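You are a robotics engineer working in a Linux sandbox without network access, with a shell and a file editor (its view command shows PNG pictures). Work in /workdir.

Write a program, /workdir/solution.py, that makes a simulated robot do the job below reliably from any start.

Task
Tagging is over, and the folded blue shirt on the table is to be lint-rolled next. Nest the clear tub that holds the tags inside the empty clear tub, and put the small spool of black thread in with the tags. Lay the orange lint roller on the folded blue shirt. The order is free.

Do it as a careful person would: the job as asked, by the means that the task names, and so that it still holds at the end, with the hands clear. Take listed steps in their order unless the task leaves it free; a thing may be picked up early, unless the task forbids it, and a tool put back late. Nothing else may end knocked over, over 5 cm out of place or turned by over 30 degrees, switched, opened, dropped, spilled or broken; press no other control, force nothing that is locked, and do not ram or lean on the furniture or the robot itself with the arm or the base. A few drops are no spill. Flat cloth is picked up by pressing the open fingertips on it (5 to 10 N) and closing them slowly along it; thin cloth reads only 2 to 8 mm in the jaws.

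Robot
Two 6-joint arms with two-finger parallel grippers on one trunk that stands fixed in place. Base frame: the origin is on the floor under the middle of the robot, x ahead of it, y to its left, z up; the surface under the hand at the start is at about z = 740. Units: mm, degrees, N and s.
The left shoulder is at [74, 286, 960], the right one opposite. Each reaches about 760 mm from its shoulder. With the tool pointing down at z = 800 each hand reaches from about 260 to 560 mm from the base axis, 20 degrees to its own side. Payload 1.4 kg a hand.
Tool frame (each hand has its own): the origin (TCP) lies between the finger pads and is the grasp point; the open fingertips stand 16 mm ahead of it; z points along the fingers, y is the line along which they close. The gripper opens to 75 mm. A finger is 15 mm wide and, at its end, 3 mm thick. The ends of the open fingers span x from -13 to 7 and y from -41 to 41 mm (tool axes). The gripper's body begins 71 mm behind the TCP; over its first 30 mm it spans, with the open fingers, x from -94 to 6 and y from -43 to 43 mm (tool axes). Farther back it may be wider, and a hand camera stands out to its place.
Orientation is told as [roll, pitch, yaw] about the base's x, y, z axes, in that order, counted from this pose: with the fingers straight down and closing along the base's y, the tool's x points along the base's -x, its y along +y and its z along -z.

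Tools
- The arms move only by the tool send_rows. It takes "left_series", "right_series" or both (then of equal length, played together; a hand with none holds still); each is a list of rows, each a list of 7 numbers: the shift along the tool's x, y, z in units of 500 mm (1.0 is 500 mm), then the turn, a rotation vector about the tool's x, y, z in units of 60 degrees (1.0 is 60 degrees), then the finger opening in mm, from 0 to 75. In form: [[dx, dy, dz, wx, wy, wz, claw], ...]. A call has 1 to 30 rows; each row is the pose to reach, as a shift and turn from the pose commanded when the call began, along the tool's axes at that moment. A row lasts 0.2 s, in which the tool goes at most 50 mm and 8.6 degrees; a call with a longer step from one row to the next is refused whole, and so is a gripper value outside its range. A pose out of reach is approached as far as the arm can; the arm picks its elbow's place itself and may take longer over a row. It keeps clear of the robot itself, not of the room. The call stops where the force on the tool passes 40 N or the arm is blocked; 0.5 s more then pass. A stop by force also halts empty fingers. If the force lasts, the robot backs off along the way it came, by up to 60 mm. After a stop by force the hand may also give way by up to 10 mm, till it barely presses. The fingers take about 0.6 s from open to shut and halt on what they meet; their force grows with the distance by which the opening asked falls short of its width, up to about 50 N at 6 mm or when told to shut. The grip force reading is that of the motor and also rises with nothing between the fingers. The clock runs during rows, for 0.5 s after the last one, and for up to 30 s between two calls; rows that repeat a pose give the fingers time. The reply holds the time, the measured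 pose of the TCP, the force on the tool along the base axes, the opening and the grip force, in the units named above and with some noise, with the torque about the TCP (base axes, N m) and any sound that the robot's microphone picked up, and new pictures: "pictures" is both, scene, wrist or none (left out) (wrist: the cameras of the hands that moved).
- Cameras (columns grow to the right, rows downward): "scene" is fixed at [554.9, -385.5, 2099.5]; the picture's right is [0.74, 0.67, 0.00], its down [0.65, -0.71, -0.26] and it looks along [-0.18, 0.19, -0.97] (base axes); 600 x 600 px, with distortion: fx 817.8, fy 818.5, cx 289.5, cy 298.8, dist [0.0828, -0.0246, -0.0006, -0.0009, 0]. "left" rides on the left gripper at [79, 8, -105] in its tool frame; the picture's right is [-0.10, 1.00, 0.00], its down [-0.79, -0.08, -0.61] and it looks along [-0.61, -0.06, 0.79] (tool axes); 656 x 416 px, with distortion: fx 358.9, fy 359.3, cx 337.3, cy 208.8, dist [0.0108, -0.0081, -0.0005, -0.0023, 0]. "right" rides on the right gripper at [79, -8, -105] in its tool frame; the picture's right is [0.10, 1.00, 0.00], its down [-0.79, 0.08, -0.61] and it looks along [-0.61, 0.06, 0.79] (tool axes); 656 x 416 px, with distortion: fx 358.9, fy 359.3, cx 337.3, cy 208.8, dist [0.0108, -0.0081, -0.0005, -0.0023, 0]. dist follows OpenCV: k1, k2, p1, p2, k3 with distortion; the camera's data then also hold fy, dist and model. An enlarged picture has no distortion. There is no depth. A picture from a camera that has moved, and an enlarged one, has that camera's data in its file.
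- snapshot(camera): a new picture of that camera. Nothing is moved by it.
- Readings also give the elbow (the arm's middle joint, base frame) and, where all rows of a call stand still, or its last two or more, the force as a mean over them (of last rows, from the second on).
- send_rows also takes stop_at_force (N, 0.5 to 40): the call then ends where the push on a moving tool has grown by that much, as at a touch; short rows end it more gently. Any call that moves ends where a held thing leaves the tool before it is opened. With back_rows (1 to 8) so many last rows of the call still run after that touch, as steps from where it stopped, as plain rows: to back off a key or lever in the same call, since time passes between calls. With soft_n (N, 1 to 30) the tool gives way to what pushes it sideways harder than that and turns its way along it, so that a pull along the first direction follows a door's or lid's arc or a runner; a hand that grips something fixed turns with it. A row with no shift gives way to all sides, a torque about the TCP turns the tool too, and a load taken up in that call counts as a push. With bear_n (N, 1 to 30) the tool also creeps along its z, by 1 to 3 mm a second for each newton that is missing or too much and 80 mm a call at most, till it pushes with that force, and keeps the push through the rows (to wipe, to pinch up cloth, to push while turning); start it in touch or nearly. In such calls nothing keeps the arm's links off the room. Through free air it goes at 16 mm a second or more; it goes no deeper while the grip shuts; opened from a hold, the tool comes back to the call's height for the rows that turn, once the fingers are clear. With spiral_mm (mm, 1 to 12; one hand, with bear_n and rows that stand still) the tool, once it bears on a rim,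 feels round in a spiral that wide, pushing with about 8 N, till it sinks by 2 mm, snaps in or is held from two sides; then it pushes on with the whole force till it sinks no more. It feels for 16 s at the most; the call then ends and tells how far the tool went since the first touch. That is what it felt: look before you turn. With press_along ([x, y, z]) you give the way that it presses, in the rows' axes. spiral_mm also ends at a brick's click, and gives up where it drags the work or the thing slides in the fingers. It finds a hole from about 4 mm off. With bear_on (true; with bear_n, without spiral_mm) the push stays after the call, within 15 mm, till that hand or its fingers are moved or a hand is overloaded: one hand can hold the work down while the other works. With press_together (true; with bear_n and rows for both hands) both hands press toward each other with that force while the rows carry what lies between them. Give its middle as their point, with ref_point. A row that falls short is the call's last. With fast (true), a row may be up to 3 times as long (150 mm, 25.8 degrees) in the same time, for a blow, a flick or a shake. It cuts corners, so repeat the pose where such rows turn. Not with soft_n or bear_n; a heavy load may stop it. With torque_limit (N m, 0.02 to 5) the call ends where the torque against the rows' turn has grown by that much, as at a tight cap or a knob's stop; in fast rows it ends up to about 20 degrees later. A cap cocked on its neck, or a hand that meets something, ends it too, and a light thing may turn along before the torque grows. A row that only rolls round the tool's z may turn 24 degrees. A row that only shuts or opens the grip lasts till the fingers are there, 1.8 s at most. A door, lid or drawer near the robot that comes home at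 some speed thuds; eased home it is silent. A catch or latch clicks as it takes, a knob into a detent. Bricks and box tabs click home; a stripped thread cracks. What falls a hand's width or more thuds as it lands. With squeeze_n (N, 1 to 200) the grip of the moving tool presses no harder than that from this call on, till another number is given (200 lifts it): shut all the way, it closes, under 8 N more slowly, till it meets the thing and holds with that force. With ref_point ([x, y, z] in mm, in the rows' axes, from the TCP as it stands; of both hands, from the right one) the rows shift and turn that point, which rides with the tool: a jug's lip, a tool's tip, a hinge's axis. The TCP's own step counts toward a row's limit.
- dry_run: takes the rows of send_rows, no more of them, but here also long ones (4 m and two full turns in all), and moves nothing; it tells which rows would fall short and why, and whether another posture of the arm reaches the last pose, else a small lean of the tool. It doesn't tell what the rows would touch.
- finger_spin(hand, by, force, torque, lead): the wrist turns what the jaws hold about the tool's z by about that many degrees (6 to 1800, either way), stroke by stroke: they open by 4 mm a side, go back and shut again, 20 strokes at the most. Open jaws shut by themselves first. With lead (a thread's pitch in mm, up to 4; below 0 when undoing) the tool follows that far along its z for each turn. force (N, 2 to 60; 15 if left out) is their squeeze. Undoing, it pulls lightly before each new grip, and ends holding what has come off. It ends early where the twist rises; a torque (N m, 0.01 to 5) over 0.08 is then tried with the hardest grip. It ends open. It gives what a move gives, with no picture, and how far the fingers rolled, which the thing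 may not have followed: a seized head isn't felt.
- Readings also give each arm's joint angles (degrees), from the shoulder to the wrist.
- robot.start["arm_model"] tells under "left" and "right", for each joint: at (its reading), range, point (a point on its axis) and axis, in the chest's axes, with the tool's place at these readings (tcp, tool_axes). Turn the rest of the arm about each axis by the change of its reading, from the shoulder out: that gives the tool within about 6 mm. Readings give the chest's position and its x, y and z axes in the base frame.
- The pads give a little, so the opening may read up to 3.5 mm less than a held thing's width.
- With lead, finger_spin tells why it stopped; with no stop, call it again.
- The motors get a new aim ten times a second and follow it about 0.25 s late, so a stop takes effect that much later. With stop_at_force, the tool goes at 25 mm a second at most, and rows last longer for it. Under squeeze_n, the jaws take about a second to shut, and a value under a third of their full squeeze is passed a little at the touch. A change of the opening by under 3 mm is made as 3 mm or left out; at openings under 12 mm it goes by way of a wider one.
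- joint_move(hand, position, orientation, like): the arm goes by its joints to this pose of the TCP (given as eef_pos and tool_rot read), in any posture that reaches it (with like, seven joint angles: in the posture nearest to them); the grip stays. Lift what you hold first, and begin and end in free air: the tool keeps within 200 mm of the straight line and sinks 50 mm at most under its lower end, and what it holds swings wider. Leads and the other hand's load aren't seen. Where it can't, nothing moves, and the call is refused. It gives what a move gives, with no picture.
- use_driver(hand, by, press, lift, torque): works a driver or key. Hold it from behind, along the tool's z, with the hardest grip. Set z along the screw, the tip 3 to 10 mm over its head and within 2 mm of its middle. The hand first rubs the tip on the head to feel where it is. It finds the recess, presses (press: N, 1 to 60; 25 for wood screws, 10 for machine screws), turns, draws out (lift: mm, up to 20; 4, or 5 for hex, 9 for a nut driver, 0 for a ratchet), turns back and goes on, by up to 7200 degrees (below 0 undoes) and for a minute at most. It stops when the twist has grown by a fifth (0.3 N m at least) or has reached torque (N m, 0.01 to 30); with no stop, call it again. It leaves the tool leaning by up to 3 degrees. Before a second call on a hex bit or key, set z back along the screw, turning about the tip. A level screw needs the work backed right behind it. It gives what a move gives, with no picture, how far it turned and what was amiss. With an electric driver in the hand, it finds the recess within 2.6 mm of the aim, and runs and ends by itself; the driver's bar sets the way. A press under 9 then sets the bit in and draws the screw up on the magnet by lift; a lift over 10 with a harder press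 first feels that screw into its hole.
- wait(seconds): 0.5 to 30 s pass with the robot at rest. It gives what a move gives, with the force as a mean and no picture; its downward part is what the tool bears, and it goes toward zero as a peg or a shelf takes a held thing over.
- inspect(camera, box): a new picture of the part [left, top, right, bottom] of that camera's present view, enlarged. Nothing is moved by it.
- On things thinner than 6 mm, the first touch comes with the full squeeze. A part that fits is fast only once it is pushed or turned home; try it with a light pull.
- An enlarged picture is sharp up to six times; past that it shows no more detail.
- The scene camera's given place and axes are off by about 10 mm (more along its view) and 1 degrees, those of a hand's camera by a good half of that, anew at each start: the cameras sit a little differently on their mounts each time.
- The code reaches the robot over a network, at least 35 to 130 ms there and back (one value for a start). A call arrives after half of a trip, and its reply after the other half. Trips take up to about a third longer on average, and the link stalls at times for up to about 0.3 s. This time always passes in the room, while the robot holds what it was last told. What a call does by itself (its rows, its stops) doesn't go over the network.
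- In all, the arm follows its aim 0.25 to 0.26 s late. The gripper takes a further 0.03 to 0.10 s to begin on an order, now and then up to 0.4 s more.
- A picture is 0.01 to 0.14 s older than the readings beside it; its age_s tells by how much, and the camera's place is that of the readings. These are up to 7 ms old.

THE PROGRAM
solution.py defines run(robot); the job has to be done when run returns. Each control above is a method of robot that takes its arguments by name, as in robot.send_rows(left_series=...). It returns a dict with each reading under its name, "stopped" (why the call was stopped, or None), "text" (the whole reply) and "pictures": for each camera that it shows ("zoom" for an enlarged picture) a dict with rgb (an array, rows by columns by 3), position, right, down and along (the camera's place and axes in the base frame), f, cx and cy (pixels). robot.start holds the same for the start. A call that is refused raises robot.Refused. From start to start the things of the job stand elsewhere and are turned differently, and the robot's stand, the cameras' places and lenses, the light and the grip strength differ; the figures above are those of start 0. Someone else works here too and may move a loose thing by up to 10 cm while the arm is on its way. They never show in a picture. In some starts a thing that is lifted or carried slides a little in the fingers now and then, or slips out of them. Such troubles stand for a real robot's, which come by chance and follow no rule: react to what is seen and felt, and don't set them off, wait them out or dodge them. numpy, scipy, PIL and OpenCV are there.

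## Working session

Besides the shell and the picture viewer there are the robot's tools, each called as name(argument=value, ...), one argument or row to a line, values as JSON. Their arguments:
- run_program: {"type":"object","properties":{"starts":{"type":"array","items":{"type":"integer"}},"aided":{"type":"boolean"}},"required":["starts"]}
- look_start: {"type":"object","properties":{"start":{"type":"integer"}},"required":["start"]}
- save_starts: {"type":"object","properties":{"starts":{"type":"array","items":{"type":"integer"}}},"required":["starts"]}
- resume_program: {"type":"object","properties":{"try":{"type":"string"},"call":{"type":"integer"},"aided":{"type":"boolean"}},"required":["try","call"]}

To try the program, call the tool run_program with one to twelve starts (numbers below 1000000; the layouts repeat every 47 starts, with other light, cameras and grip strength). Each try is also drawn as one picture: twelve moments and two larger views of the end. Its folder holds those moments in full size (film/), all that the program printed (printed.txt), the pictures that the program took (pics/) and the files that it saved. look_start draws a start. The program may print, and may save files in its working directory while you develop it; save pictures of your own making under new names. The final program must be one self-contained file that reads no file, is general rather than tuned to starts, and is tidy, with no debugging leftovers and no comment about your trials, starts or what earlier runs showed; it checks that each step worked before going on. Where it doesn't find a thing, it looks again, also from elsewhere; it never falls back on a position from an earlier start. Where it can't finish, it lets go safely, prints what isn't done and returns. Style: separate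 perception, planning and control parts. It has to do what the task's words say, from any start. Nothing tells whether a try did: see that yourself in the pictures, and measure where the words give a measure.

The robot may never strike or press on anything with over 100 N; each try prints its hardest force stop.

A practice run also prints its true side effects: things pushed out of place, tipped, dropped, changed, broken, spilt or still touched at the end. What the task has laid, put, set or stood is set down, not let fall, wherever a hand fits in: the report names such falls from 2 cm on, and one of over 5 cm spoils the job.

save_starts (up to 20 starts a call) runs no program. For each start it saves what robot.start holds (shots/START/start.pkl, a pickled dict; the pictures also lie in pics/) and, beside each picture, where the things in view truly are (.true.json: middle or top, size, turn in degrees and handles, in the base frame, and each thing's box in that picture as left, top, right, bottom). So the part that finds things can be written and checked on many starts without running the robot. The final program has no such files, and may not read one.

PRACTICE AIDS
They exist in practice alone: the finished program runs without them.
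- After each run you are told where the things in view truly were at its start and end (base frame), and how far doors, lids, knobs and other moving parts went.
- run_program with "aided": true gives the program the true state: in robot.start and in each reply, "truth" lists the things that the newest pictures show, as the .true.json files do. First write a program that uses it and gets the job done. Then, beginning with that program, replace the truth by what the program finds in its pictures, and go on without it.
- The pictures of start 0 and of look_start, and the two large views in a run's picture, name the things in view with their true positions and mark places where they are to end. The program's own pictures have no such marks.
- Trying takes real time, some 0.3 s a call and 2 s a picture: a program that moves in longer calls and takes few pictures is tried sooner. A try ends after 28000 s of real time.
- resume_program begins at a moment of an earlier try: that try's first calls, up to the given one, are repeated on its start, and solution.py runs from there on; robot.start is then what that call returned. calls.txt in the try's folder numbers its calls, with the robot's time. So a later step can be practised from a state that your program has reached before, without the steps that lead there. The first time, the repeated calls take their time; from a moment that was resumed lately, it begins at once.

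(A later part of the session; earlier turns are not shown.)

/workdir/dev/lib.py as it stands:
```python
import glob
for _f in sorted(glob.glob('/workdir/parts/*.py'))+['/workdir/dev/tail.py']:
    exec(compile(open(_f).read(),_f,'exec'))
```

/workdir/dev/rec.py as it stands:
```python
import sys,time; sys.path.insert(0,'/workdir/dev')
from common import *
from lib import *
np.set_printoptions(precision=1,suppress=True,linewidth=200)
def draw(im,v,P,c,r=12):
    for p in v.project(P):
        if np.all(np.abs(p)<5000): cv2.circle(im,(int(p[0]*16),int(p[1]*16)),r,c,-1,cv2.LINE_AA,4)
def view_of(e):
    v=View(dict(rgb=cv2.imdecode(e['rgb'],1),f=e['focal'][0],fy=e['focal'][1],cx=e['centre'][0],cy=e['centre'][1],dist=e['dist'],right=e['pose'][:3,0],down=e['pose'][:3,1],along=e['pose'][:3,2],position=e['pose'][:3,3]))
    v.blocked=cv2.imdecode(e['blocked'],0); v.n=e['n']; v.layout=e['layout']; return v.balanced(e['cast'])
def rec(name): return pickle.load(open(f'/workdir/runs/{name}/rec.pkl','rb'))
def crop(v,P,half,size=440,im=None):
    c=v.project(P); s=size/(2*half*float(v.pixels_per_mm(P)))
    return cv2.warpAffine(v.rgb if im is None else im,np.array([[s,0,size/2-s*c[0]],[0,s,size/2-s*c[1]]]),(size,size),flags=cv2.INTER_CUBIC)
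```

```bash
cd /workdir; cat parts/70_job.py
```

```text
# ======================================================================================
# Control: moving one thing
# ======================================================================================

@dataclass(frozen=True)
class Step:
    words: str
    thing: str
    target: str
    goals: object       # from the layout to the poses the thing may end in, each with a cost
    test: object        # from the layout to whether the step is done

    def can_be_judged(self, layout):
        return self.thing in layout and self.target in layout

    def is_done(self, layout):
        return self.can_be_judged(layout) and self.test(layout)


STEPS = (Step("put the spool in with the tags", "spool", "tag tub", spool_goals, spool_is_with_tags),
         Step("nest the tag tub in the empty tub", "tag tub", "empty tub", tub_goals, tubs_are_nested),
         Step("lay the lint roller on the shirt", "roller", "shirt", roller_goals, roller_is_on_shirt))
SQUEEZE = {"spool": 20.0, "tag tub": 35.0, "empty tub": 35.0, "roller": 200.0}


def attempt(action, *arguments):
    """Runs the action; tells whether it went through without trouble."""
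    try:
        action(*arguments)
    except Trouble as trouble:
        print(f"Trouble: {trouble}.")
        note("TROUBLE", str(trouble))
        return False
    return True


class Move:
    """One try at a step: fetch the thing, carry it, set it down, and leave the hand empty and parked."""

    def __init__(self, job, step, thing):
        self.job, self.step, self.thing, self.layout = job, step, thing, job.layout
        self.arm = self.plan = self.start = self.grasp = None
        self.relay = self.holding = self.low = False

    def _planner(self, **options):
        target = None if self.relay else self.step.target
        return Planner(self.job.calibration, self.layout, self.thing, target, **options)

    def _bare_table(self, room):
        return self.job.scene.bare_table(room, transform(self.start, BODIES[self.thing]))

    def _table_goals(self):
        target = self.layout[self.step.target]
        middle = target.middle() if isinstance(target, Shirt) else target[:2, 3]
        return table_goals(self.thing, self.start, middle, self._bare_table(14.0))

    def _plans(self):
        """Direct plans first; then plans that rest the thing where a direct plan exists."""
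        self.relay = False
        direct, goals = self._planner(), self.step.goals(self.layout)
        yield from direct.plans(self.start, goals)
        self.relay = True
        for plan in itertools.islice(self._planner().plans(self.start, self._table_goals()), 30):
            if next(direct.plans(plan.goal, goals), None):
                yield plan

    def _look(self):
        bodies = [transform(pose, BODIES[name]) for name, pose in self.layout.items() if name in BODIES]
        return self.arm.look(self.job.scene.table, bodies)

    def _is_in_place(self, views, name):
        """Whether the first view that shows the thing has it where the layout does; if not, the layout is mended."""
        before = self.layout[name]
        for view in views:
            pose = confirm(view, name, self.layout)
            if pose is not None:
                self.layout[name] = pose if view.located or name == self.thing else before
                return True
            found = find_things(view, grid_around(before, 260.0), [name], {} if "tub" in name else self.layout)
            if name in found and gap_between(found[name], before)[0] < 140.0:
                if name == "tag tub" and "spool" in self.layout and spool_is_with_tags(self.layout):
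                    found.update(find_spool(view, grid_around(found[name], 120.0), found[name]))
                note("moved", name, found[name][:3, 3] - before[:3, 3])
                self.layout.update(found)
                return False
        if not self.job.doubt_is_settled(name):
            raise Trouble(f"the {name} isn't seen where it was")
        return True

    def _tool(self):
        """The tool's pose for the planned grasp of the thing as it lies."""
        return self.layout[self.thing] @ self.plan.grasp.tool

    def _choose(self):
        """Takes the best plan that hasn't failed before, and its arm."""
        self.start = self.layout[self.thing]
        self.plan = next((plan for plan in self._plans() if not self.job.has_failed(plan)), None)
        if self.plan is None:
            self.job.failed_plans.clear()
            raise Trouble(f"no arm has a way to move the {self.thing}")
        note("plan", self.thing, self.plan.hand, type(self).__name__, self.relay, self.plan.cost, self.plan.grasp.width, "tilt", np.degrees(np.arccos(min(1, -self._tool()[2, 2]))), self._tool()[:3, 3], self.plan.goal[:3, 3], [pose[2, 3].round() for pose in self.plan.path[::3]])
        if self.arm is not self.job.arms[self.plan.hand]:
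            self._leave()
            self.arm = self.job.arms[self.plan.hand]

    def _hover(self):
        self.arm.swing_to(self._planner().hover(self.plan.hand, self._tool()))

    def _can_be_followed(self):
        start, end = self._tool(), self.plan.goal @ self.plan.grasp.tool
        path = self.plan.path[::1 + len(self.plan.path) // 20] + self.plan.path[-1:]
        return self.arm.can_follow([stand_off(start), start, *path, end, stand_off(end)])

    def _line_up(self):
        """Goes to the stand-off, by sight; tells whether the thing still lies where the plan has it."""
        self.low = True
        for _ in range(3):
            self.arm.follow([stand_off(self._tool())], 25.0)
            if not self._is_in_place([self._look()], self.thing):
                return False
            if is_near(self.arm.pose(), stand_off(self._tool()), 7.0, 3.0):
                break
        return True

    def _approach(self):
        """Brings the open hand just before the thing, planning anew whenever that has been moved."""
        for _ in range(10):
            self._rise()
            self._choose()
            if not attempt(self._hover):
                self.job.failed_plans.append(self.plan)
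                continue
            view = self._look()
            if not self.arm.is_calibrated():
                self.job.calibrate(self.arm)
            elif self._is_in_place([view], self.thing):
                if not self._can_be_followed():
                    self.job.failed_plans.append(self.plan)
                elif self._line_up():
                    return
        raise Trouble(f"the hand doesn't get to the {self.thing}")

    def _check_grip(self):
        note("gap", self.arm.gap(), self.arm.reply[self.arm.hand + "_ft_force"])
        if not self.grasp.holds_at(self.arm.gap()):
            raise Trouble(f"the {self.thing} isn't in the fingers")

    def _take(self):
        self.start, self.grasp = self.layout[self.thing], self.plan.grasp
        self.arm.set_fingers(self.grasp.opening())
        for back, step, within in ((35.0, 18.0, 4.0), (0.0, 12.0, 2.0)):
            if self.arm.move_to(drawn_back(self._tool(), back), step, within) > 7.0:
                raise Trouble(f"something holds the hand off the {self.thing}")
        self.arm.set_fingers(0.0, squeeze_n=SQUEEZE[self.thing])
        self._check_grip()
        self.holding = True

    def _load(self):
        """The pose of the thing in the fingers."""
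        return self.arm.pose() @ inverse(self.grasp.tool)

    def _measure_load(self, view):
        """A small thing is taken to sit in the fingers as planned."""

    def _check_lift(self):
        """For a small thing the opening tells all."""

    def _look_at_load(self):
        self.layout[self.thing] = self._load()
        view = self._look()
        self._measure_load(view)
        self.layout[self.thing] = self._load()
        block_body(view, transform(self._load(), BODIES[self.thing]))
        return view

    def _deliver(self, goals):
        """Carries the thing to above the best of the goals; gives that goal and the tool's pose over it."""
        for margin, grasp in itertools.product((1.5, -10.0), (self.grasp, self.plan.grasp)):
            planner = self._planner(least_margin=margin)
            plan = planner.delivery(self.arm.hand, grasp, self.arm.pose() @ inverse(grasp.tool), planner.free(goals))
            if plan is not None:
                self.grasp = grasp
                self.arm.follow(plan.path, 26.0)
                self._check_grip()
                return plan.goal, plan.path[-1]
        raise Trouble(f"the arm has no way on with the {self.thing}")

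    def _glance_at(self, name):
        view = self.job.scene.glance(self.layout[name])
        block_body(view, transform(self._load(), BODIES[self.thing]))
        note("look", "scene", view=view)
        return view

    def _views_of_target(self, tool, view):
        """Views of the target tub: from beside the tool's pose over it, then from back where the load came from."""
        target = self.step.target
        rim = transform(self.layout[target], Tub.EDGES.points)
        way = self._planner().lookout(self.arm.hand, self.grasp, tool, view, tool @ inverse(self.arm.mount()), rim)
        note("lookout", way and way[-1][:3, 3] - tool[:3, 3])
        if way and self.arm.can_follow(way):
            self.arm.follow(way, 26.0)
        yield self._look_at_load()
        yield self._glance_at(target)
        self._deliver([(self.start, 0.0)])
        yield self._glance_at(target)

    def _carry(self, view):
        """Brings the load, which the view shows, over its goal, following a tub that has been moved; gives the goal."""
        target = self.step.target
        if self.relay or target == "shirt":
            return self._deliver([(self.plan.goal, 0.0)] if self.relay else self.step.goals(self.layout))[0]
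        for _ in range(3):
            goal, tool = self._deliver(self.step.goals(self.layout))
            goal_in_target = inverse(self.layout[target]) @ goal
            if self._is_in_place(self._views_of_target(tool, view), target):
                others = [(pose, cost + 5.0) for pose, cost in self.step.goals(self.layout)]
                return self._deliver([(self.layout[target] @ goal_in_target, 0.0)] + others)[0]
        raise Trouble(f"the {target} doesn't stay in place")

    def _lower_to(self, goal):
        tool = goal @ self.grasp.tool
        self.arm.move_to(raised(tool, min(self.arm.pose()[2, 3] - tool[2, 3], 42.0)), 16.0, 2.5)
        for _ in range(2):
            self.arm.follow([raised(tool, -2.0)], 9.0)
            note("down", step_between(tool, self.arm.pose())[:3], self.arm.gap(), self.arm.reply[self.arm.hand + "_ft_force"])
            if self.arm.pose()[2, 3] < tool[2, 3] + 2.0:
                break

    def _set_down(self, goal):
        self._lower_to(goal)
        self.holding = False

    def _transport(self):
        self.arm.follow([raised(self._tool(), 32.0)], 12.0)
        self._check_grip()
        view = self._look_at_load()
        self._check_lift()
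        self._set_down(self._carry(view))

    def _rise(self):
        """Draws the hand back along its fingers and up into free air."""
        if self.low:
            tool = self.arm.pose()
            self.arm.follow([stand_off(tool)], 16.0)
            hover = self._planner().hover(self.arm.hand, tool)
            self.arm.opening = WIDE_OPEN
            self.arm.follow([raised(stand_off(tool), 20.0) if hover is None else hover], 30.0)
            self.low = False

    def _put_aside(self):
        """Sets down what the hand still holds: where it came from, or else on bare table."""
        self.relay = True
        goals = [(self.start, 0.0)] + [(pose, cost + 5.0) for pose, cost in self._table_goals()]
        self._set_down(self._deliver(goals)[0])

    def _lower_in_place(self):
        self.arm.lower(transform(self._load(), BODIES[self.thing])[:, 2].min() - TABLE_Z)

    def _let_go(self):
        for action in (self._put_aside, self._lower_in_place):
            if self.holding and self.grasp.holds_at(self.arm.gap()):
                attempt(action)
        if self.low and self.arm.opening == 0.0:
            self.layout[self.thing] = self._load()
            attempt(self.arm.set_fingers, max(self.grasp.opening(), min(self.arm.gap() + 15.0, WIDE_OPEN)))

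    def _leave(self):
        if self.arm is not None:
            for action in (self._rise, self.arm.park):
                attempt(action)

    def run(self):
        try:
            self._approach()
            self._take()
            self._transport()
        except Trouble:
            self.job.failed_plans += [self.plan] if self.plan else []
            raise
        finally:
            self._let_go()
            self._leave()


class Nesting(Move):
    """A tub is large enough for its slant in the fingers to matter, and may catch on the other's rim."""

    def _measure_load(self, view):
        """Mends the grasp by what the view shows of the tub; tells whether it shows it well."""
        fit = Tub.fit_held(view, self._load(), self.arm.pose())
        change = inverse(self.plan.grasp.tool) @ inverse(fit.pose) @ self.arm.pose()  # dev
        note("held", change[:3, 3], np.degrees(turn_vector(change[:3, :3])), fit.share, fit.in_view)
        if fit.share > 0.36:
            self.grasp = Grasp(inverse(fit.pose) @ self.arm.pose(), self.grasp.width)
        return fit.share > 0.36

    def _check_lift(self):
        """A tub that has swung far in the fingers at once is put back before it falls."""
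        if not is_near(self.grasp.tool, self.plan.grasp.tool, 20.0, 18.0):
            self.grasp = self.plan.grasp
            super()._set_down(self.start)
            raise Trouble(f"the {self.thing} hangs badly in the fingers")

    def _is_seated(self, goal):
        seen = self._measure_load(self._look())
        note("seated", seen, step_between(goal, self._load())[:3], np.degrees(tilt_of(self._load())))
        return seen and self._load()[2, 3] < goal[2, 3] + 4.5 and tilt_of(self._load()) < rad(5.0)

    def _set_down(self, goal):
        for tries_left in () if self.relay else (2, 1, 0):
            self._look_at_load()
            self._lower_to(goal)
            if self._is_seated(goal) or not tries_left:
                self.holding = False
                return
            self.arm.follow([raised(self.arm.pose(), 45.0)], 12.0)
            self._check_grip()
            self.grasp = self.plan.grasp
            goal = self._carry(self._look_at_load())
        super()._set_down(goal)


class Slide(Move):
    """Draws a thing along the table, out from under the robot's platform."""

    def _planner(self, **options):
        return SlidePlanner(self.job.calibration, self.layout, self.thing, None, **options)

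    def _plans(self):
        planner, home = self._planner(), self.job.homes.setdefault(self.thing, self.start)
        return planner.plans(self.start, nearby_goals(self.thing, home, planner.platform, self._bare_table(0.0)))

    def _transport(self):
        """The thing lags in the fingers, so the last bit is slid by sight."""
        self.holding = False
        self.arm.follow(self.plan.path, 10.0)
        for _ in range(3):
            self._check_grip()
            self.layout[self.thing] = self._load()
            pose = confirm(self._look(), self.thing, self.layout)
            if pose is None or is_near(pose, self.plan.goal, 2.0, 1.5):
                break
            self.arm.move_to(self.plan.goal @ inverse(pose) @ self.arm.pose(), 6.0, 2.0)


# ======================================================================================
# Control: the job
# ======================================================================================

class Job:
    """Surveys the table, makes a move that is still needed, and surveys again till all is seen to be done."""

    TRIES = 6

    def __init__(self, robot):
        self.robot = robot
        self.calibration = Calibration({hand: Kinematics(robot.start, hand) for hand in HANDS})
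        self.arms = {hand: Arm(robot, hand, self.calibration) for hand in HANDS}
        self.scene = SceneCamera(robot)
        self.layout, self.doubted, self.homes, self.failed_plans = {}, {}, {}, []

    def has_failed(self, plan):
        return any(plan.hand == failed.hand and is_near(plan.path[0], failed.path[0], 10.0, 7.0)
                   for failed in self.failed_plans)

    def doubt_is_settled(self, name):
        """Whether a hand failed to see the thing here before, and a survey has shown it here again since."""
        before, self.doubted[name] = self.doubted.get(name), self.layout[name]
        return before is not None and gap_between(before, self.layout[name])[0] < 8.0

    def _views_from_above(self, arm):
        """Views from poses that together cover the table on the arm's side."""
        is_bare = self.scene.bare_table(0.0)
        for bearing, distance in itertools.product(rad([-10, -45, 25]), (260.0, 400.0)):
            yaw = arm.side * bearing
            position = np.append(arm.kinematics.base + distance * np.array([np.cos(yaw), np.sin(yaw)]), 930.0)
            pose = self.calibration.base() @ tool_pose(position, yaw)
            if is_bare(pose[:3, 3] + lattice((120, 20), (120, 20), (0, 1))).mean() > 0.25 and attempt(arm.swing_to, pose):
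                yield arm.look(self.scene.table, [])

    def calibrate(self, arm):
        if not any(arm.is_calibrated() for _ in self._views_from_above(arm)):
            raise Trouble(f"the {arm.hand} hand's camera finds no part of the table that it knows")

    def _missing(self):
        return [name for name in THINGS if name not in self.layout]

    def _search_with(self, arm):
        views = self._views_from_above(arm)
        while self._missing() and (view := next(views, None)):
            area = grid_around(shifted(view.pose, 180.0 * unit(view.pose[:3, 2] * [1, 1, 0])), 300.0)
            self.layout.update(find_things(view, area, self._missing(), self.layout))
        attempt(arm.park)

    def survey(self):
        """Finds the things anew: with the scene camera, twice if need be, and then with the hands' cameras."""
        for arm in self.arms.values():
            attempt(arm.park)
        before, self.layout = self.layout, self.scene.survey(self.layout)
        if self.scene.base is not None and self.calibration.seen_base is None:
            self.calibration.anchor(self.scene.base)
        for hand, arm in self.arms.items():
            if not before and not arm.is_calibrated():
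                arm.locate(View(self.robot.start["pictures"][hand]), self.robot.start, self.scene.table, [])
        if self._missing():
            self.layout = {**self.layout, **self.scene.survey(before)}
        for hand in reversed(HANDS):
            self._search_with(self.arms[hand])
        note("layout", {name: pose.middle() if name == "shirt" else (inverse(self.calibration.base()) @ pose)[:3, 3] for name, pose in self.layout.items()}, [step.is_done(self.layout) for step in STEPS], view=self.scene.view, layout=self.layout)

    def undone(self):
        return [step for step in STEPS if not step.is_done(self.layout)]

    def _next_move(self, step):
        for name in (step.thing, step.target):
            if name in BODIES and Planner(self.calibration, self.layout, name, None).is_caught(self.layout[name]):
                return Slide(self, step, name)
        return (Nesting if step.thing == "tag tub" else Move)(self, step, step.thing)

    def run(self):
        tries = dict.fromkeys(STEPS, 0)
        while True:
            self.survey()
            steps = [step for step in self.undone() if step.can_be_judged(self.layout) and tries[step] < self.TRIES]
            if not steps:
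                return
            step = min(steps, key=lambda step: tries[step] // 3)
            tries[step] += 1
            attempt(self._next_move(step).run)


def run(robot):
    job = Job(robot)
    try:
        job.run()
    except robot.Refused as refusal:
        print(f"The robot refused a call: {refusal}")
    for step in job.undone():
        print(f"Not done, or not seen to be done: {step.words}.")
    if not job.undone():
        print("The job is done.")
```

```bash
cd /workdir/dev; cat t36.py; time python3 t36.py 012_start9 012_start5 012_start31
```

```text
from rec import *
import sys
for name in sys.argv[1:]:
    st,calls,LOG=rec(name); E=[e for e in LOG if e['kind']=='layout']; v=view_of(E[-1]); t=time.time(); print(name); Platform.search(view_of(E[0]))
    L=find_things(v,WORK_AREA,THINGS,{k:p for k,p in E[-2]['layout'].items() if k!='shirt'}); print([S.is_done(L) for S in STEPS],'%.1fs'%(time.time()-t))
012_start9
@0 platform [-2.6 -7.8] -1.00 0.77 0.88 46
@0 tubs (((tag tub) [545.0 144.5] 0.71 1.00) ((empty tub tag tub) [545.0 143.0] 0.94 1.00) ((empty tub) [220.5 -719.0] 0.72 0.29))
@0 pair [545.4 141.9 756.6] 1.54 0.96 1.00 [544.8 143.6] 0.96 1.00
@0 spool (([542.2 152.7 785.3] True 0.92) ([589.6 122.3 778.0] False 0.46) ([507.6 135.5 778.0] False 0.46))
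@0 roller ([530.0 -540.5] 0.94 0.30)
[np.True_, np.True_, np.True_] 15.3s
012_start5
@0 platform [-8.1 -25.2] -0.07 0.73 0.84 34
@0 tubs (((tag tub) [365.0 110.0] 0.84 1.00) ((empty tub tag tub) [365.5 110.5] 0.92 1.00) ((empty tub) [179.5 -720.5] 0.75 0.31))
@0 pair [370.6 106.6 757.9] 6.9 0.94 1.00 [363.1 111.4] 0.95 1.00
@0 spool (([369.6 114.7 785.3] True 0.98) ([351.8 164.9 785.3] True 0.53) ([372.7 163.4 778.0] False 0.53))
@0 roller ([470.4 -557.0] 0.92 0.30)
[np.True_, np.True_, np.True_] 14.8s
012_start31
@0 platform [-17.4 -2.3] 0.56 0.72 0.47 22
@0 tubs (((empty tub tag tub) [287.0 494.0] 0.93 0.79))
@0 pair [286.8 494.8 754.6] 0.76 0.92 0.90 [286.9 494.1] 0.93 0.79
@0 spool (([285.5 495.4 785.3] True 0.81) ([250.3 454.4 778.0] False 0.47) ([277.2 439.7 785.3] True 0.40))
@0 roller ([718.1 114.3] 0.87 0.30)
[np.True_, np.True_, np.True_] 17.8s
real	0m48.700s
user	0m47.862s
sys	0m2.206s
```

```bash
cd /workdir; cat parts/40_kin.py parts/60_arm.py; cat dev/rec.py dev/tail.py dev/lg.sh
```

```text
# ======================================================================================
# Planning: the arms
# ======================================================================================

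class Kinematics:
    """Closed-form inverse kinematics of one arm: a swivel, three parallel hinges, a side hinge, a roll."""

    JOINTS = [0, 1, 3, 4, 5, 6]

    def __init__(self, start, hand):
        model = start["arm_model"][hand]
        chest = make_pose(np.array(start["chest axes"], float).T, start["chest position"])
        points = transform(chest, model["point"])[self.JOINTS]
        axes = unit(np.array(model["axis"], float)[self.JOINTS] @ chest[:3, :3].T)
        tool = chest @ make_pose(np.array(model["tool_axes"], float).T, model["tcp"])
        self.limits = rad(np.array(model["range"], float)[self.JOINTS])
        self.base = points[0, :2]
        self.shoulder = np.array([np.linalg.norm(points[1, :2] - self.base), points[1, 2]])
        self.upper_arm = np.linalg.norm(points[2] - points[1])
        self.forearm = np.linalg.norm(points[3] - points[2])
        wrist = points[5] + axes[5] * ((points[4] - points[5]) @ axes[5])
        self.wrist_link = np.linalg.norm(wrist - points[3])
        self.wrist_in_tool = transform(inverse(tool), wrist)
        outward = unit(np.append(points[3, :2] - self.base, 0.0))
        across = np.cross(UP, outward)
        side_axis = unit(np.cross(across, tool[:3, 2]))
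        own_axes = np.array([UP, across, across, across, -side_axis, tool[:3, 2]])
        self.signs = np.sign(np.sum(own_axes * axes, axis=1))
        angles = self._angles(tool[None])[0][0]
        self.zero = wrap(rad(np.array(model["at"], float)[self.JOINTS]) - self.signs * angles)

    def _angles(self, poses):
        tool_y, tool_z = poses[:, :3, 1], poses[:, :3, 2]
        wrist = poses[:, :3, :3] @ self.wrist_in_tool + poses[:, :3, 3]
        offset = wrist[:, :2] - self.base
        swivel = np.arctan2(offset[:, 1], offset[:, 0])
        outward = np.stack([np.cos(swivel), np.sin(swivel), 0 * swivel], axis=1)
        across = np.cross(UP, outward)
        link_pitch = np.arctan2(-tool_z[:, 2], np.sum(tool_z * outward, axis=1))
        out = np.linalg.norm(offset, axis=1) - self.wrist_link * np.cos(link_pitch) - self.shoulder[0]
        up = wrist[:, 2] + self.wrist_link * np.sin(link_pitch) - self.shoulder[1]
        span = np.hypot(out, up)
        a, b = self.upper_arm, self.forearm
        bend = np.arccos(np.clip((span ** 2 - a * a - b * b) / (2 * a * b), -1.0, 1.0))
        lift = np.arctan2(-up, out) - np.arctan2(b * np.sin(bend), a + b * np.cos(bend))
        side = np.arcsin(np.clip(np.sum(tool_z * across, axis=1), -1.0, 1.0))
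        side_axis = unit(np.cross(across, tool_z))
        unrolled_y = np.cross(tool_z, side_axis)
        roll = np.arctan2(-np.sum(tool_y * side_axis, axis=1), np.sum(tool_y * unrolled_y, axis=1))
        angles = np.stack([swivel, lift, bend, link_pitch - lift - bend, side, roll], axis=1)
        return angles, a + b - span

    def solve(self, poses):
        """Joint angles for tool poses, and how much farther the arm could stretch at each."""
        angles, spare = self._angles(np.asarray(poses).reshape(-1, 4, 4))
        middle = self.limits.mean(axis=1)
        return wrap(self.signs * angles + self.zero - middle) + middle, spare

    def margin(self, poses):
        """Room left to the nearest limit, in mm of stretch or degrees of a joint; below zero is out of reach."""
        joints, spare = self.solve(poses)
        room = np.minimum(joints - self.limits[:, 0], self.limits[:, 1] - joints)
        return np.minimum(np.degrees(room.min(axis=1)), spare)

    def within_reach(self, pose):
        """The pose, drawn toward the arm's base and down if it lies just out of reach."""
        inward = unit(np.append(self.base - pose[:2, 3], 0.0)) - 0.5 * UP
        poses = np.array([shifted(pose, distance * inward) for distance in np.arange(25.0)])
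        return poses[np.argmax(self.margin(poses) > 1.5)]

    def readings(self, pose):
        return np.insert(np.degrees(self.solve(pose)[0][0]), 2, 0.0).tolist()

    def jacobians(self, poses):
        """At each pose: the shift and turn of the tool, in base axes, for a turn of each joint."""
        swivel, lift, bend = self._angles(poses)[0].T[:3, :, None]
        outward, tool_z = np.hstack([np.cos(swivel), np.sin(swivel), 0 * swivel]), poses[:, :3, 2]
        across, wrist = np.cross(UP, outward), poses[:, :3, :3] @ self.wrist_in_tool + poses[:, :3, 3]
        foot = np.append(self.base, self.shoulder[1]) + 0 * outward
        shoulder = foot + self.shoulder[0] * outward
        elbow = shoulder + self.upper_arm * (np.cos(lift) * outward - np.sin(lift) * UP)
        hinge = elbow + self.forearm * (np.cos(lift + bend) * outward - np.sin(lift + bend) * UP)
        axes = np.stack([UP + 0 * outward, across, across, across, unit(np.cross(tool_z, across)), tool_z], axis=1)
        arms = poses[:, None, :3, 3] - np.stack([foot, shoulder, elbow, hinge, wrist, wrist], axis=1)
        return np.concatenate([np.cross(axes, arms), axes], axis=2).transpose(0, 2, 1) * self.signs


class Calibration:
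    """How the tool's true pose on the table map differs from its reading.

    The difference is a small shift, turn and scale of the map plus an offset of each joint, both learnt from
    the located pictures, plus whatever the newest picture of that hand leaves unexplained.
    """

    MIDDLE = np.array([450.0, 0.0, TABLE_Z])
    NOISE = np.concatenate([[2.5] * 3, rad([0.4] * 3)])

    def __init__(self, kinematics):
        self.kinematics = kinematics
        self.spread = np.concatenate([[30.0, 30.0, 2.0], rad([0.3, 0.3, 1.0]), [0.005], rad([1.5] * 12)])
        self.expected = self.values = np.zeros(len(self.spread))
        self.seen, self.seen_base = {hand: [] for hand in HANDS}, None

    def anchor(self, base):
        """Takes in where the robot's base frame is seen to be on the map."""
        self.seen_base = base
        self.expected[:6] = step_between(make_pose(position=self.MIDDLE), base @ make_pose(position=self.MIDDLE))
        self.spread[[0, 1, 5]] = 4.0, 4.0, rad(0.4)

    def _slopes(self, hand, reads):
        reads = reads.reshape(-1, 4, 4)
        slopes, arms = np.zeros((len(reads), 6, len(self.spread))), reads[:, :3, 3] - self.MIDDLE
        slopes[:, :, :6] = np.eye(6)
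        slopes[:, :3, 3:6] = np.cross(arms[:, None], np.eye(3))
        slopes[:, :3, 6] = arms
        first = 7 + 6 * HANDS.index(hand)
        slopes[:, :, first:first + 6] = self.kinematics[hand].jacobians(reads)
        return slopes

    def learn(self, hand, read, true):
        """Takes in a pair of poses, in place of earlier ones from about the same place."""
        self.seen[hand] = [pair for pair in self.seen[hand] if not is_near(pair[0], read, 90.0, 25.0)] + [(read, true)]
        pairs = [(hand, *pair) for hand in HANDS for pair in self.seen[hand]]
        slopes = np.vstack([self._slopes(hand, read)[0] / self.NOISE[:, None] for hand, read, _ in pairs])
        errors = np.concatenate([step_between(read, true) / self.NOISE for _, read, true in pairs])
        self.values = np.linalg.solve(slopes.T @ slopes + np.diag(self.spread ** -2.0),
                                      slopes.T @ errors + self.expected / self.spread ** 2)

    def _errors(self, hand, reads):
        errors = self._slopes(hand, reads) @ self.values
        if self.seen[hand]:
            then, true = self.seen[hand][-1]
            remoteness = (np.sum((reads[:, :3, 3] - then[:3, 3]) ** 2, axis=1) / 300.0 ** 2
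                          + (angles_to(reads, then) / rad(70)) ** 2)
            errors += np.exp(-remoteness)[:, None] * (step_between(then, true) - self._slopes(hand, then) @ self.values)
        return errors

    def true_pose(self, hand, read):
        return stepped(read, self._errors(hand, read[None])[0])

    def read_poses(self, hand, trues, rounds=3):
        trues = np.asarray(trues).reshape(-1, 4, 4)
        reads = inverse(self.base()) @ trues
        for _ in range(rounds):
            reads = stepped(trues, -self._errors(hand, reads))
        return reads

    def base(self):
        """The robot's base frame on the map."""
        if self.seen_base is not None:
            return self.seen_base
        rotation = turn(self.values[3:6])
        return make_pose(rotation, self.values[:3] + self.MIDDLE - rotation @ self.MIDDLE)

    def margin(self, hand, poses):
        """The arm's room to its limits at true poses of the tool, which may come in an array of any shape."""
        return self.kinematics[hand].margin(self.read_poses(hand, poses, 1)).reshape(np.shape(poses)[:-2])


# ======================================================================================
# Control: one arm with its gripper and camera
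# ======================================================================================

class Trouble(Exception):
    """A step can't go on as it was planned."""


class Arm:
    """Moves the tool to true poses on the table map, and takes located pictures."""

    FRICTION_LAG = rad([0.15, 0.65, 0.4, 0.3, 0.28, 0.3])

    def __init__(self, robot, hand, calibration):
        self.robot, self.hand, self.calibration = robot, hand, calibration
        self.kinematics = calibration.kinematics[hand]
        self.side = 1.0 if hand == "left" else -1.0
        self.reply = robot.start
        self.commanded = self.read()
        self.opening, self.parked = WIDE_OPEN, False
        self.told_mount = inverse(View(robot.start["pictures"][hand]).read_pose) @ self.read()
        self.mount_shifts, self.cast = [], None

    def read(self):
        return read_tool_pose(self.reply, self.hand)

    def pose(self):
        return self.calibration.true_pose(self.hand, self.read())

    def gap(self):
        return self.reply[self.hand + "_finger_gap"]

    def mount(self):
        """The tool's pose in the camera's axes."""
        return shifted(self.told_mount, np.median(self.mount_shifts, axis=0) if self.mount_shifts else 0.0)

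    def is_calibrated(self):
        return bool(self.calibration.seen[self.hand])

    def _swing(self, read):
        angles = Rotation.from_matrix(read[:3, :3] @ FINGERS_DOWN).as_euler("xyz", degrees=True)
        try:
            self.reply = self.robot.joint_move(hand=self.hand, position=read[:3, 3].tolist(),
                                               orientation=angles.tolist(), like=self.kinematics.readings(read))
        except self.robot.Refused as refusal:
            note("refused", read[:3, 3], str(refusal))
            return False
        self.commanded, self.parked = self.read() if self.reply["stopped"] else read, False
        return not self.reply["stopped"]

    def _swing_to_reading(self, read):
        """Goes by the joints, through free air; where the robot finds no direct way, by way of a middle pose."""
        middle = tool_pose(np.array([330.0, self.side * 300.0, 970.0]))
        if not (self._swing(read) or (self._swing(middle) and self._swing(read))):
            raise Trouble(f"the {self.hand} arm finds no way to its next pose")

    def swing_to(self, pose):
        self._swing_to_reading(self.calibration.read_poses(self.hand, pose)[0])

    def park(self):
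        """Takes the hand to the robot's side, out of the scene camera's way."""
        if not self.parked:
            self._swing_to_reading(tool_pose(np.array([160.0, self.side * 570.0, 990.0]), self.side * rad(70)))
            self.parked = True

    def _rows(self, commands):
        steps = inverse(self.commanded) @ np.array(commands)
        rows = [[*(step[:3, 3] / 500.0), *(turn_vector(step[:3, :3]) / rad(60)), self.opening] for step in steps]
        return {self.hand + "_series": np.array(rows).tolist()}

    def _send(self, commands, **options):
        for first in range(0, len(commands), 30):
            part = commands[first:first + 30]
            self.reply = self.robot.send_rows(**self._rows(part), **options)
            if self.reply["stopped"] or "out of reach" in self.reply["text"]:
                self.commanded = self.read()
                note(self.reply["text"][-400:])
                raise Trouble(f"the {self.hand} arm stopped: {self.reply['stopped'] or 'out of reach'}")
            self.commanded = part[-1]

    def can_follow(self, waypoints):
        text = self.robot.dry_run(**self._rows(self.calibration.read_poses(self.hand, waypoints)))["text"]
        if "fall short" in text: note(text)
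        return "fall short" not in text

    def follow(self, waypoints, step):
        """Goes along straight legs at `step` mm a row, leading each joint by what its friction holds it back."""
        path = [self.read()]
        for waypoint in self.calibration.read_poses(self.hand, waypoints):
            path += legs(path[-1], self.kinematics.within_reach(waypoint), step, rad(0.25 * step))
        joints, jacobians = self.kinematics.solve([self.commanded] + path)[0], self.kinematics.jacobians(np.array(path))
        lead, commands = joints[0] - joints[1], [self.commanded]
        for pose, jacobian, way in zip(path[1:], jacobians[1:], np.sign(np.diff(joints[1:], axis=0))):
            lead = way * np.clip(way * lead, self.FRICTION_LAG, 2.5 * self.FRICTION_LAG)
            commands += legs(commands[-1], self.kinematics.within_reach(stepped(pose, jacobian @ lead)), 48.0, rad(8.2))
        self._send(commands[1:] + commands[-1:])

    def move_to(self, pose, step, within):
        """Goes straight to the pose and corrects what is left over; tells how far off the tool still is."""
        for _ in range(3):
            self.follow([pose], step)
            distance, angle = gap_between(self.pose(), pose)
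            note("  move", step_between(pose, self.pose())[:3], np.degrees(angle))
            if distance < within and angle < rad(0.6 * within):
                break
        return distance

    def lower(self, depth):
        """Goes straight down by that much, or till the hand or its load touches something."""
        self._send(legs(self.commanded, raised(self.commanded, -depth), 5.0, 1.0), stop_at_force=12.0)

    def set_fingers(self, opening, **options):
        self.opening = opening
        self._send([self.commanded], **options)

    def locate(self, view, reply, table, hidden):
        """Finds the true pose of a view that was taken at the readings of `reply`, and learns from it."""
        read, gap = read_tool_pose(reply, self.hand), reply[self.hand + "_finger_gap"]
        if gap > WIDE_OPEN - 0.5 and len(self.mount_shifts) < 5:
            fit = find_open_fingers(view, view.pose @ self.told_mount)
            if fit.share > 0.75:
                self.mount_shifts.append((inverse(view.pose) @ fit.pose)[:3, 3] - self.told_mount[:3, 3])
        view.pose = guess = self.calibration.true_pose(self.hand, read) @ inverse(self.mount())
        block_fingers(view, view.pose @ self.mount(), gap)
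        cast = colour_cast(view) if self.cast is None else self.cast
        if table.locate(view.balanced(cast), self.is_calibrated(), hidden) and self.mount_shifts:
            self.calibration.learn(self.hand, read, view.pose @ self.mount())
            self.cast = cast
        note("look", self.hand, getattr(view, "agreement", None), step_between(guess @ self.mount(), view.pose @ self.mount())[:3], np.degrees(gap_between(guess, view.pose)[1]), len(self.mount_shifts), view=view)
        return view

    def look(self, table, hidden):
        """A located picture from the hand; `hidden` holds the points of the bodies that cover the table."""
        return self.locate(View(self.robot.snapshot(camera=self.hand)["pictures"][self.hand]), self.reply, table, hidden)
import sys,time; sys.path.insert(0,'/workdir/dev')
from common import *
from lib import *
np.set_printoptions(precision=1,suppress=True,linewidth=200)
def draw(im,v,P,c,r=12):
    for p in v.project(P):
        if np.all(np.abs(p)<5000): cv2.circle(im,(int(p[0]*16),int(p[1]*16)),r,c,-1,cv2.LINE_AA,4)
def view_of(e):
    v=View(dict(rgb=cv2.imdecode(e['rgb'],1),f=e['focal'][0],fy=e['focal'][1],cx=e['centre'][0],cy=e['centre'][1],dist=e['dist'],right=e['pose'][:3,0],down=e['pose'][:3,1],along=e['pose'][:3,2],position=e['pose'][:3,3]))
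    v.blocked=cv2.imdecode(e['blocked'],0); v.n=e['n']; v.layout=e['layout']; return v.balanced(e['cast'])
def rec(name): return pickle.load(open(f'/workdir/runs/{name}/rec.pkl','rb'))
def crop(v,P,half,size=440,im=None):
    c=v.project(P); s=size/(2*half*float(v.pixels_per_mm(P)))
    return cv2.warpAffine(v.rgb if im is None else im,np.array([[s,0,size/2-s*c[0]],[0,s,size/2-s*c[1]]]),(size,size),flags=cv2.INTER_CUBIC)


# ---- development only ----
import pickle as _pickle, time as _time, traceback as _traceback
_LOG = []; _ROBOT = [None]; _OUT = [None]
def _fmt(x):
    if isinstance(x, (float, np.floating)): return '%.2f' % x if abs(x) < 3 else '%.1f' % x
    if isinstance(x, np.ndarray): return '[' + ' '.join('%.1f' % v for v in x.ravel()) + ']'
    if isinstance(x, (list, tuple)): return '(' + ' '.join(_fmt(v) for v in x) + ')'
    if isinstance(x, dict): return '{' + ', '.join(f'{k}: {_fmt(v)}' for k, v in x.items()) + '}'
    return str(x)
def note(*a, view=None, layout=None):
    n = len(_ROBOT[0].calls) if _ROBOT[0] else 0
    print(f'@{n}', *[_fmt(x) for x in a], file=_OUT[0], flush=True)
    if view is not None and _ROBOT[0]:
        _LOG.append(dict(n=n, kind=a[0], rgb=cv2.imencode('.png', view.rgb)[1], pose=view.pose, focal=view.focal, centre=view.centre, dist=view.dist,
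                         blocked=cv2.imencode('.png', view.blocked)[1], cast=np.median(np.log(view.rgb[::16, ::16] + 8.0) - view.log_rgb[::16, ::16], axis=(0, 1)),
                         layout=layout and {k: getattr(v, 'outline', v) for k, v in layout.items()}))
class _Rec:
    def __init__(s, r): s.r = r; s.start = r.start; s.Refused = r.Refused; s.calls = []
    def __getattr__(s, n):
        def f(**k):
            out = getattr(s.r, n)(**k)
            s.calls.append((n, k, {key: v for key, v in out.items() if key != 'pictures'})); return out
        return f
_run = run
def run(robot):
    _ROBOT[0] = rec = _Rec(robot); t = _time.time(); _OUT[0] = open('log.txt', 'w')
    try: _run(rec)
    except Exception: print(_traceback.format_exc())
    finally:
        print('real %.0f s, cpu %.0f s' % (_time.time() - t, _time.process_time())); _pickle.dump((rec.start, rec.calls, _LOG), open('rec.pkl', 'wb'))
#!/bin/sh
# compact log: lg.sh run [from to]
awk -v a=${2:-0} -v b=${3:-99999} '{n=substr($1,2)+0} n>=a && n<=b' /workdir/runs/$1/log.txt | grep -vE '^@[0-9]+ (  move|gap|spool|roller|handle)' | cut -c1-${4:-200}
```

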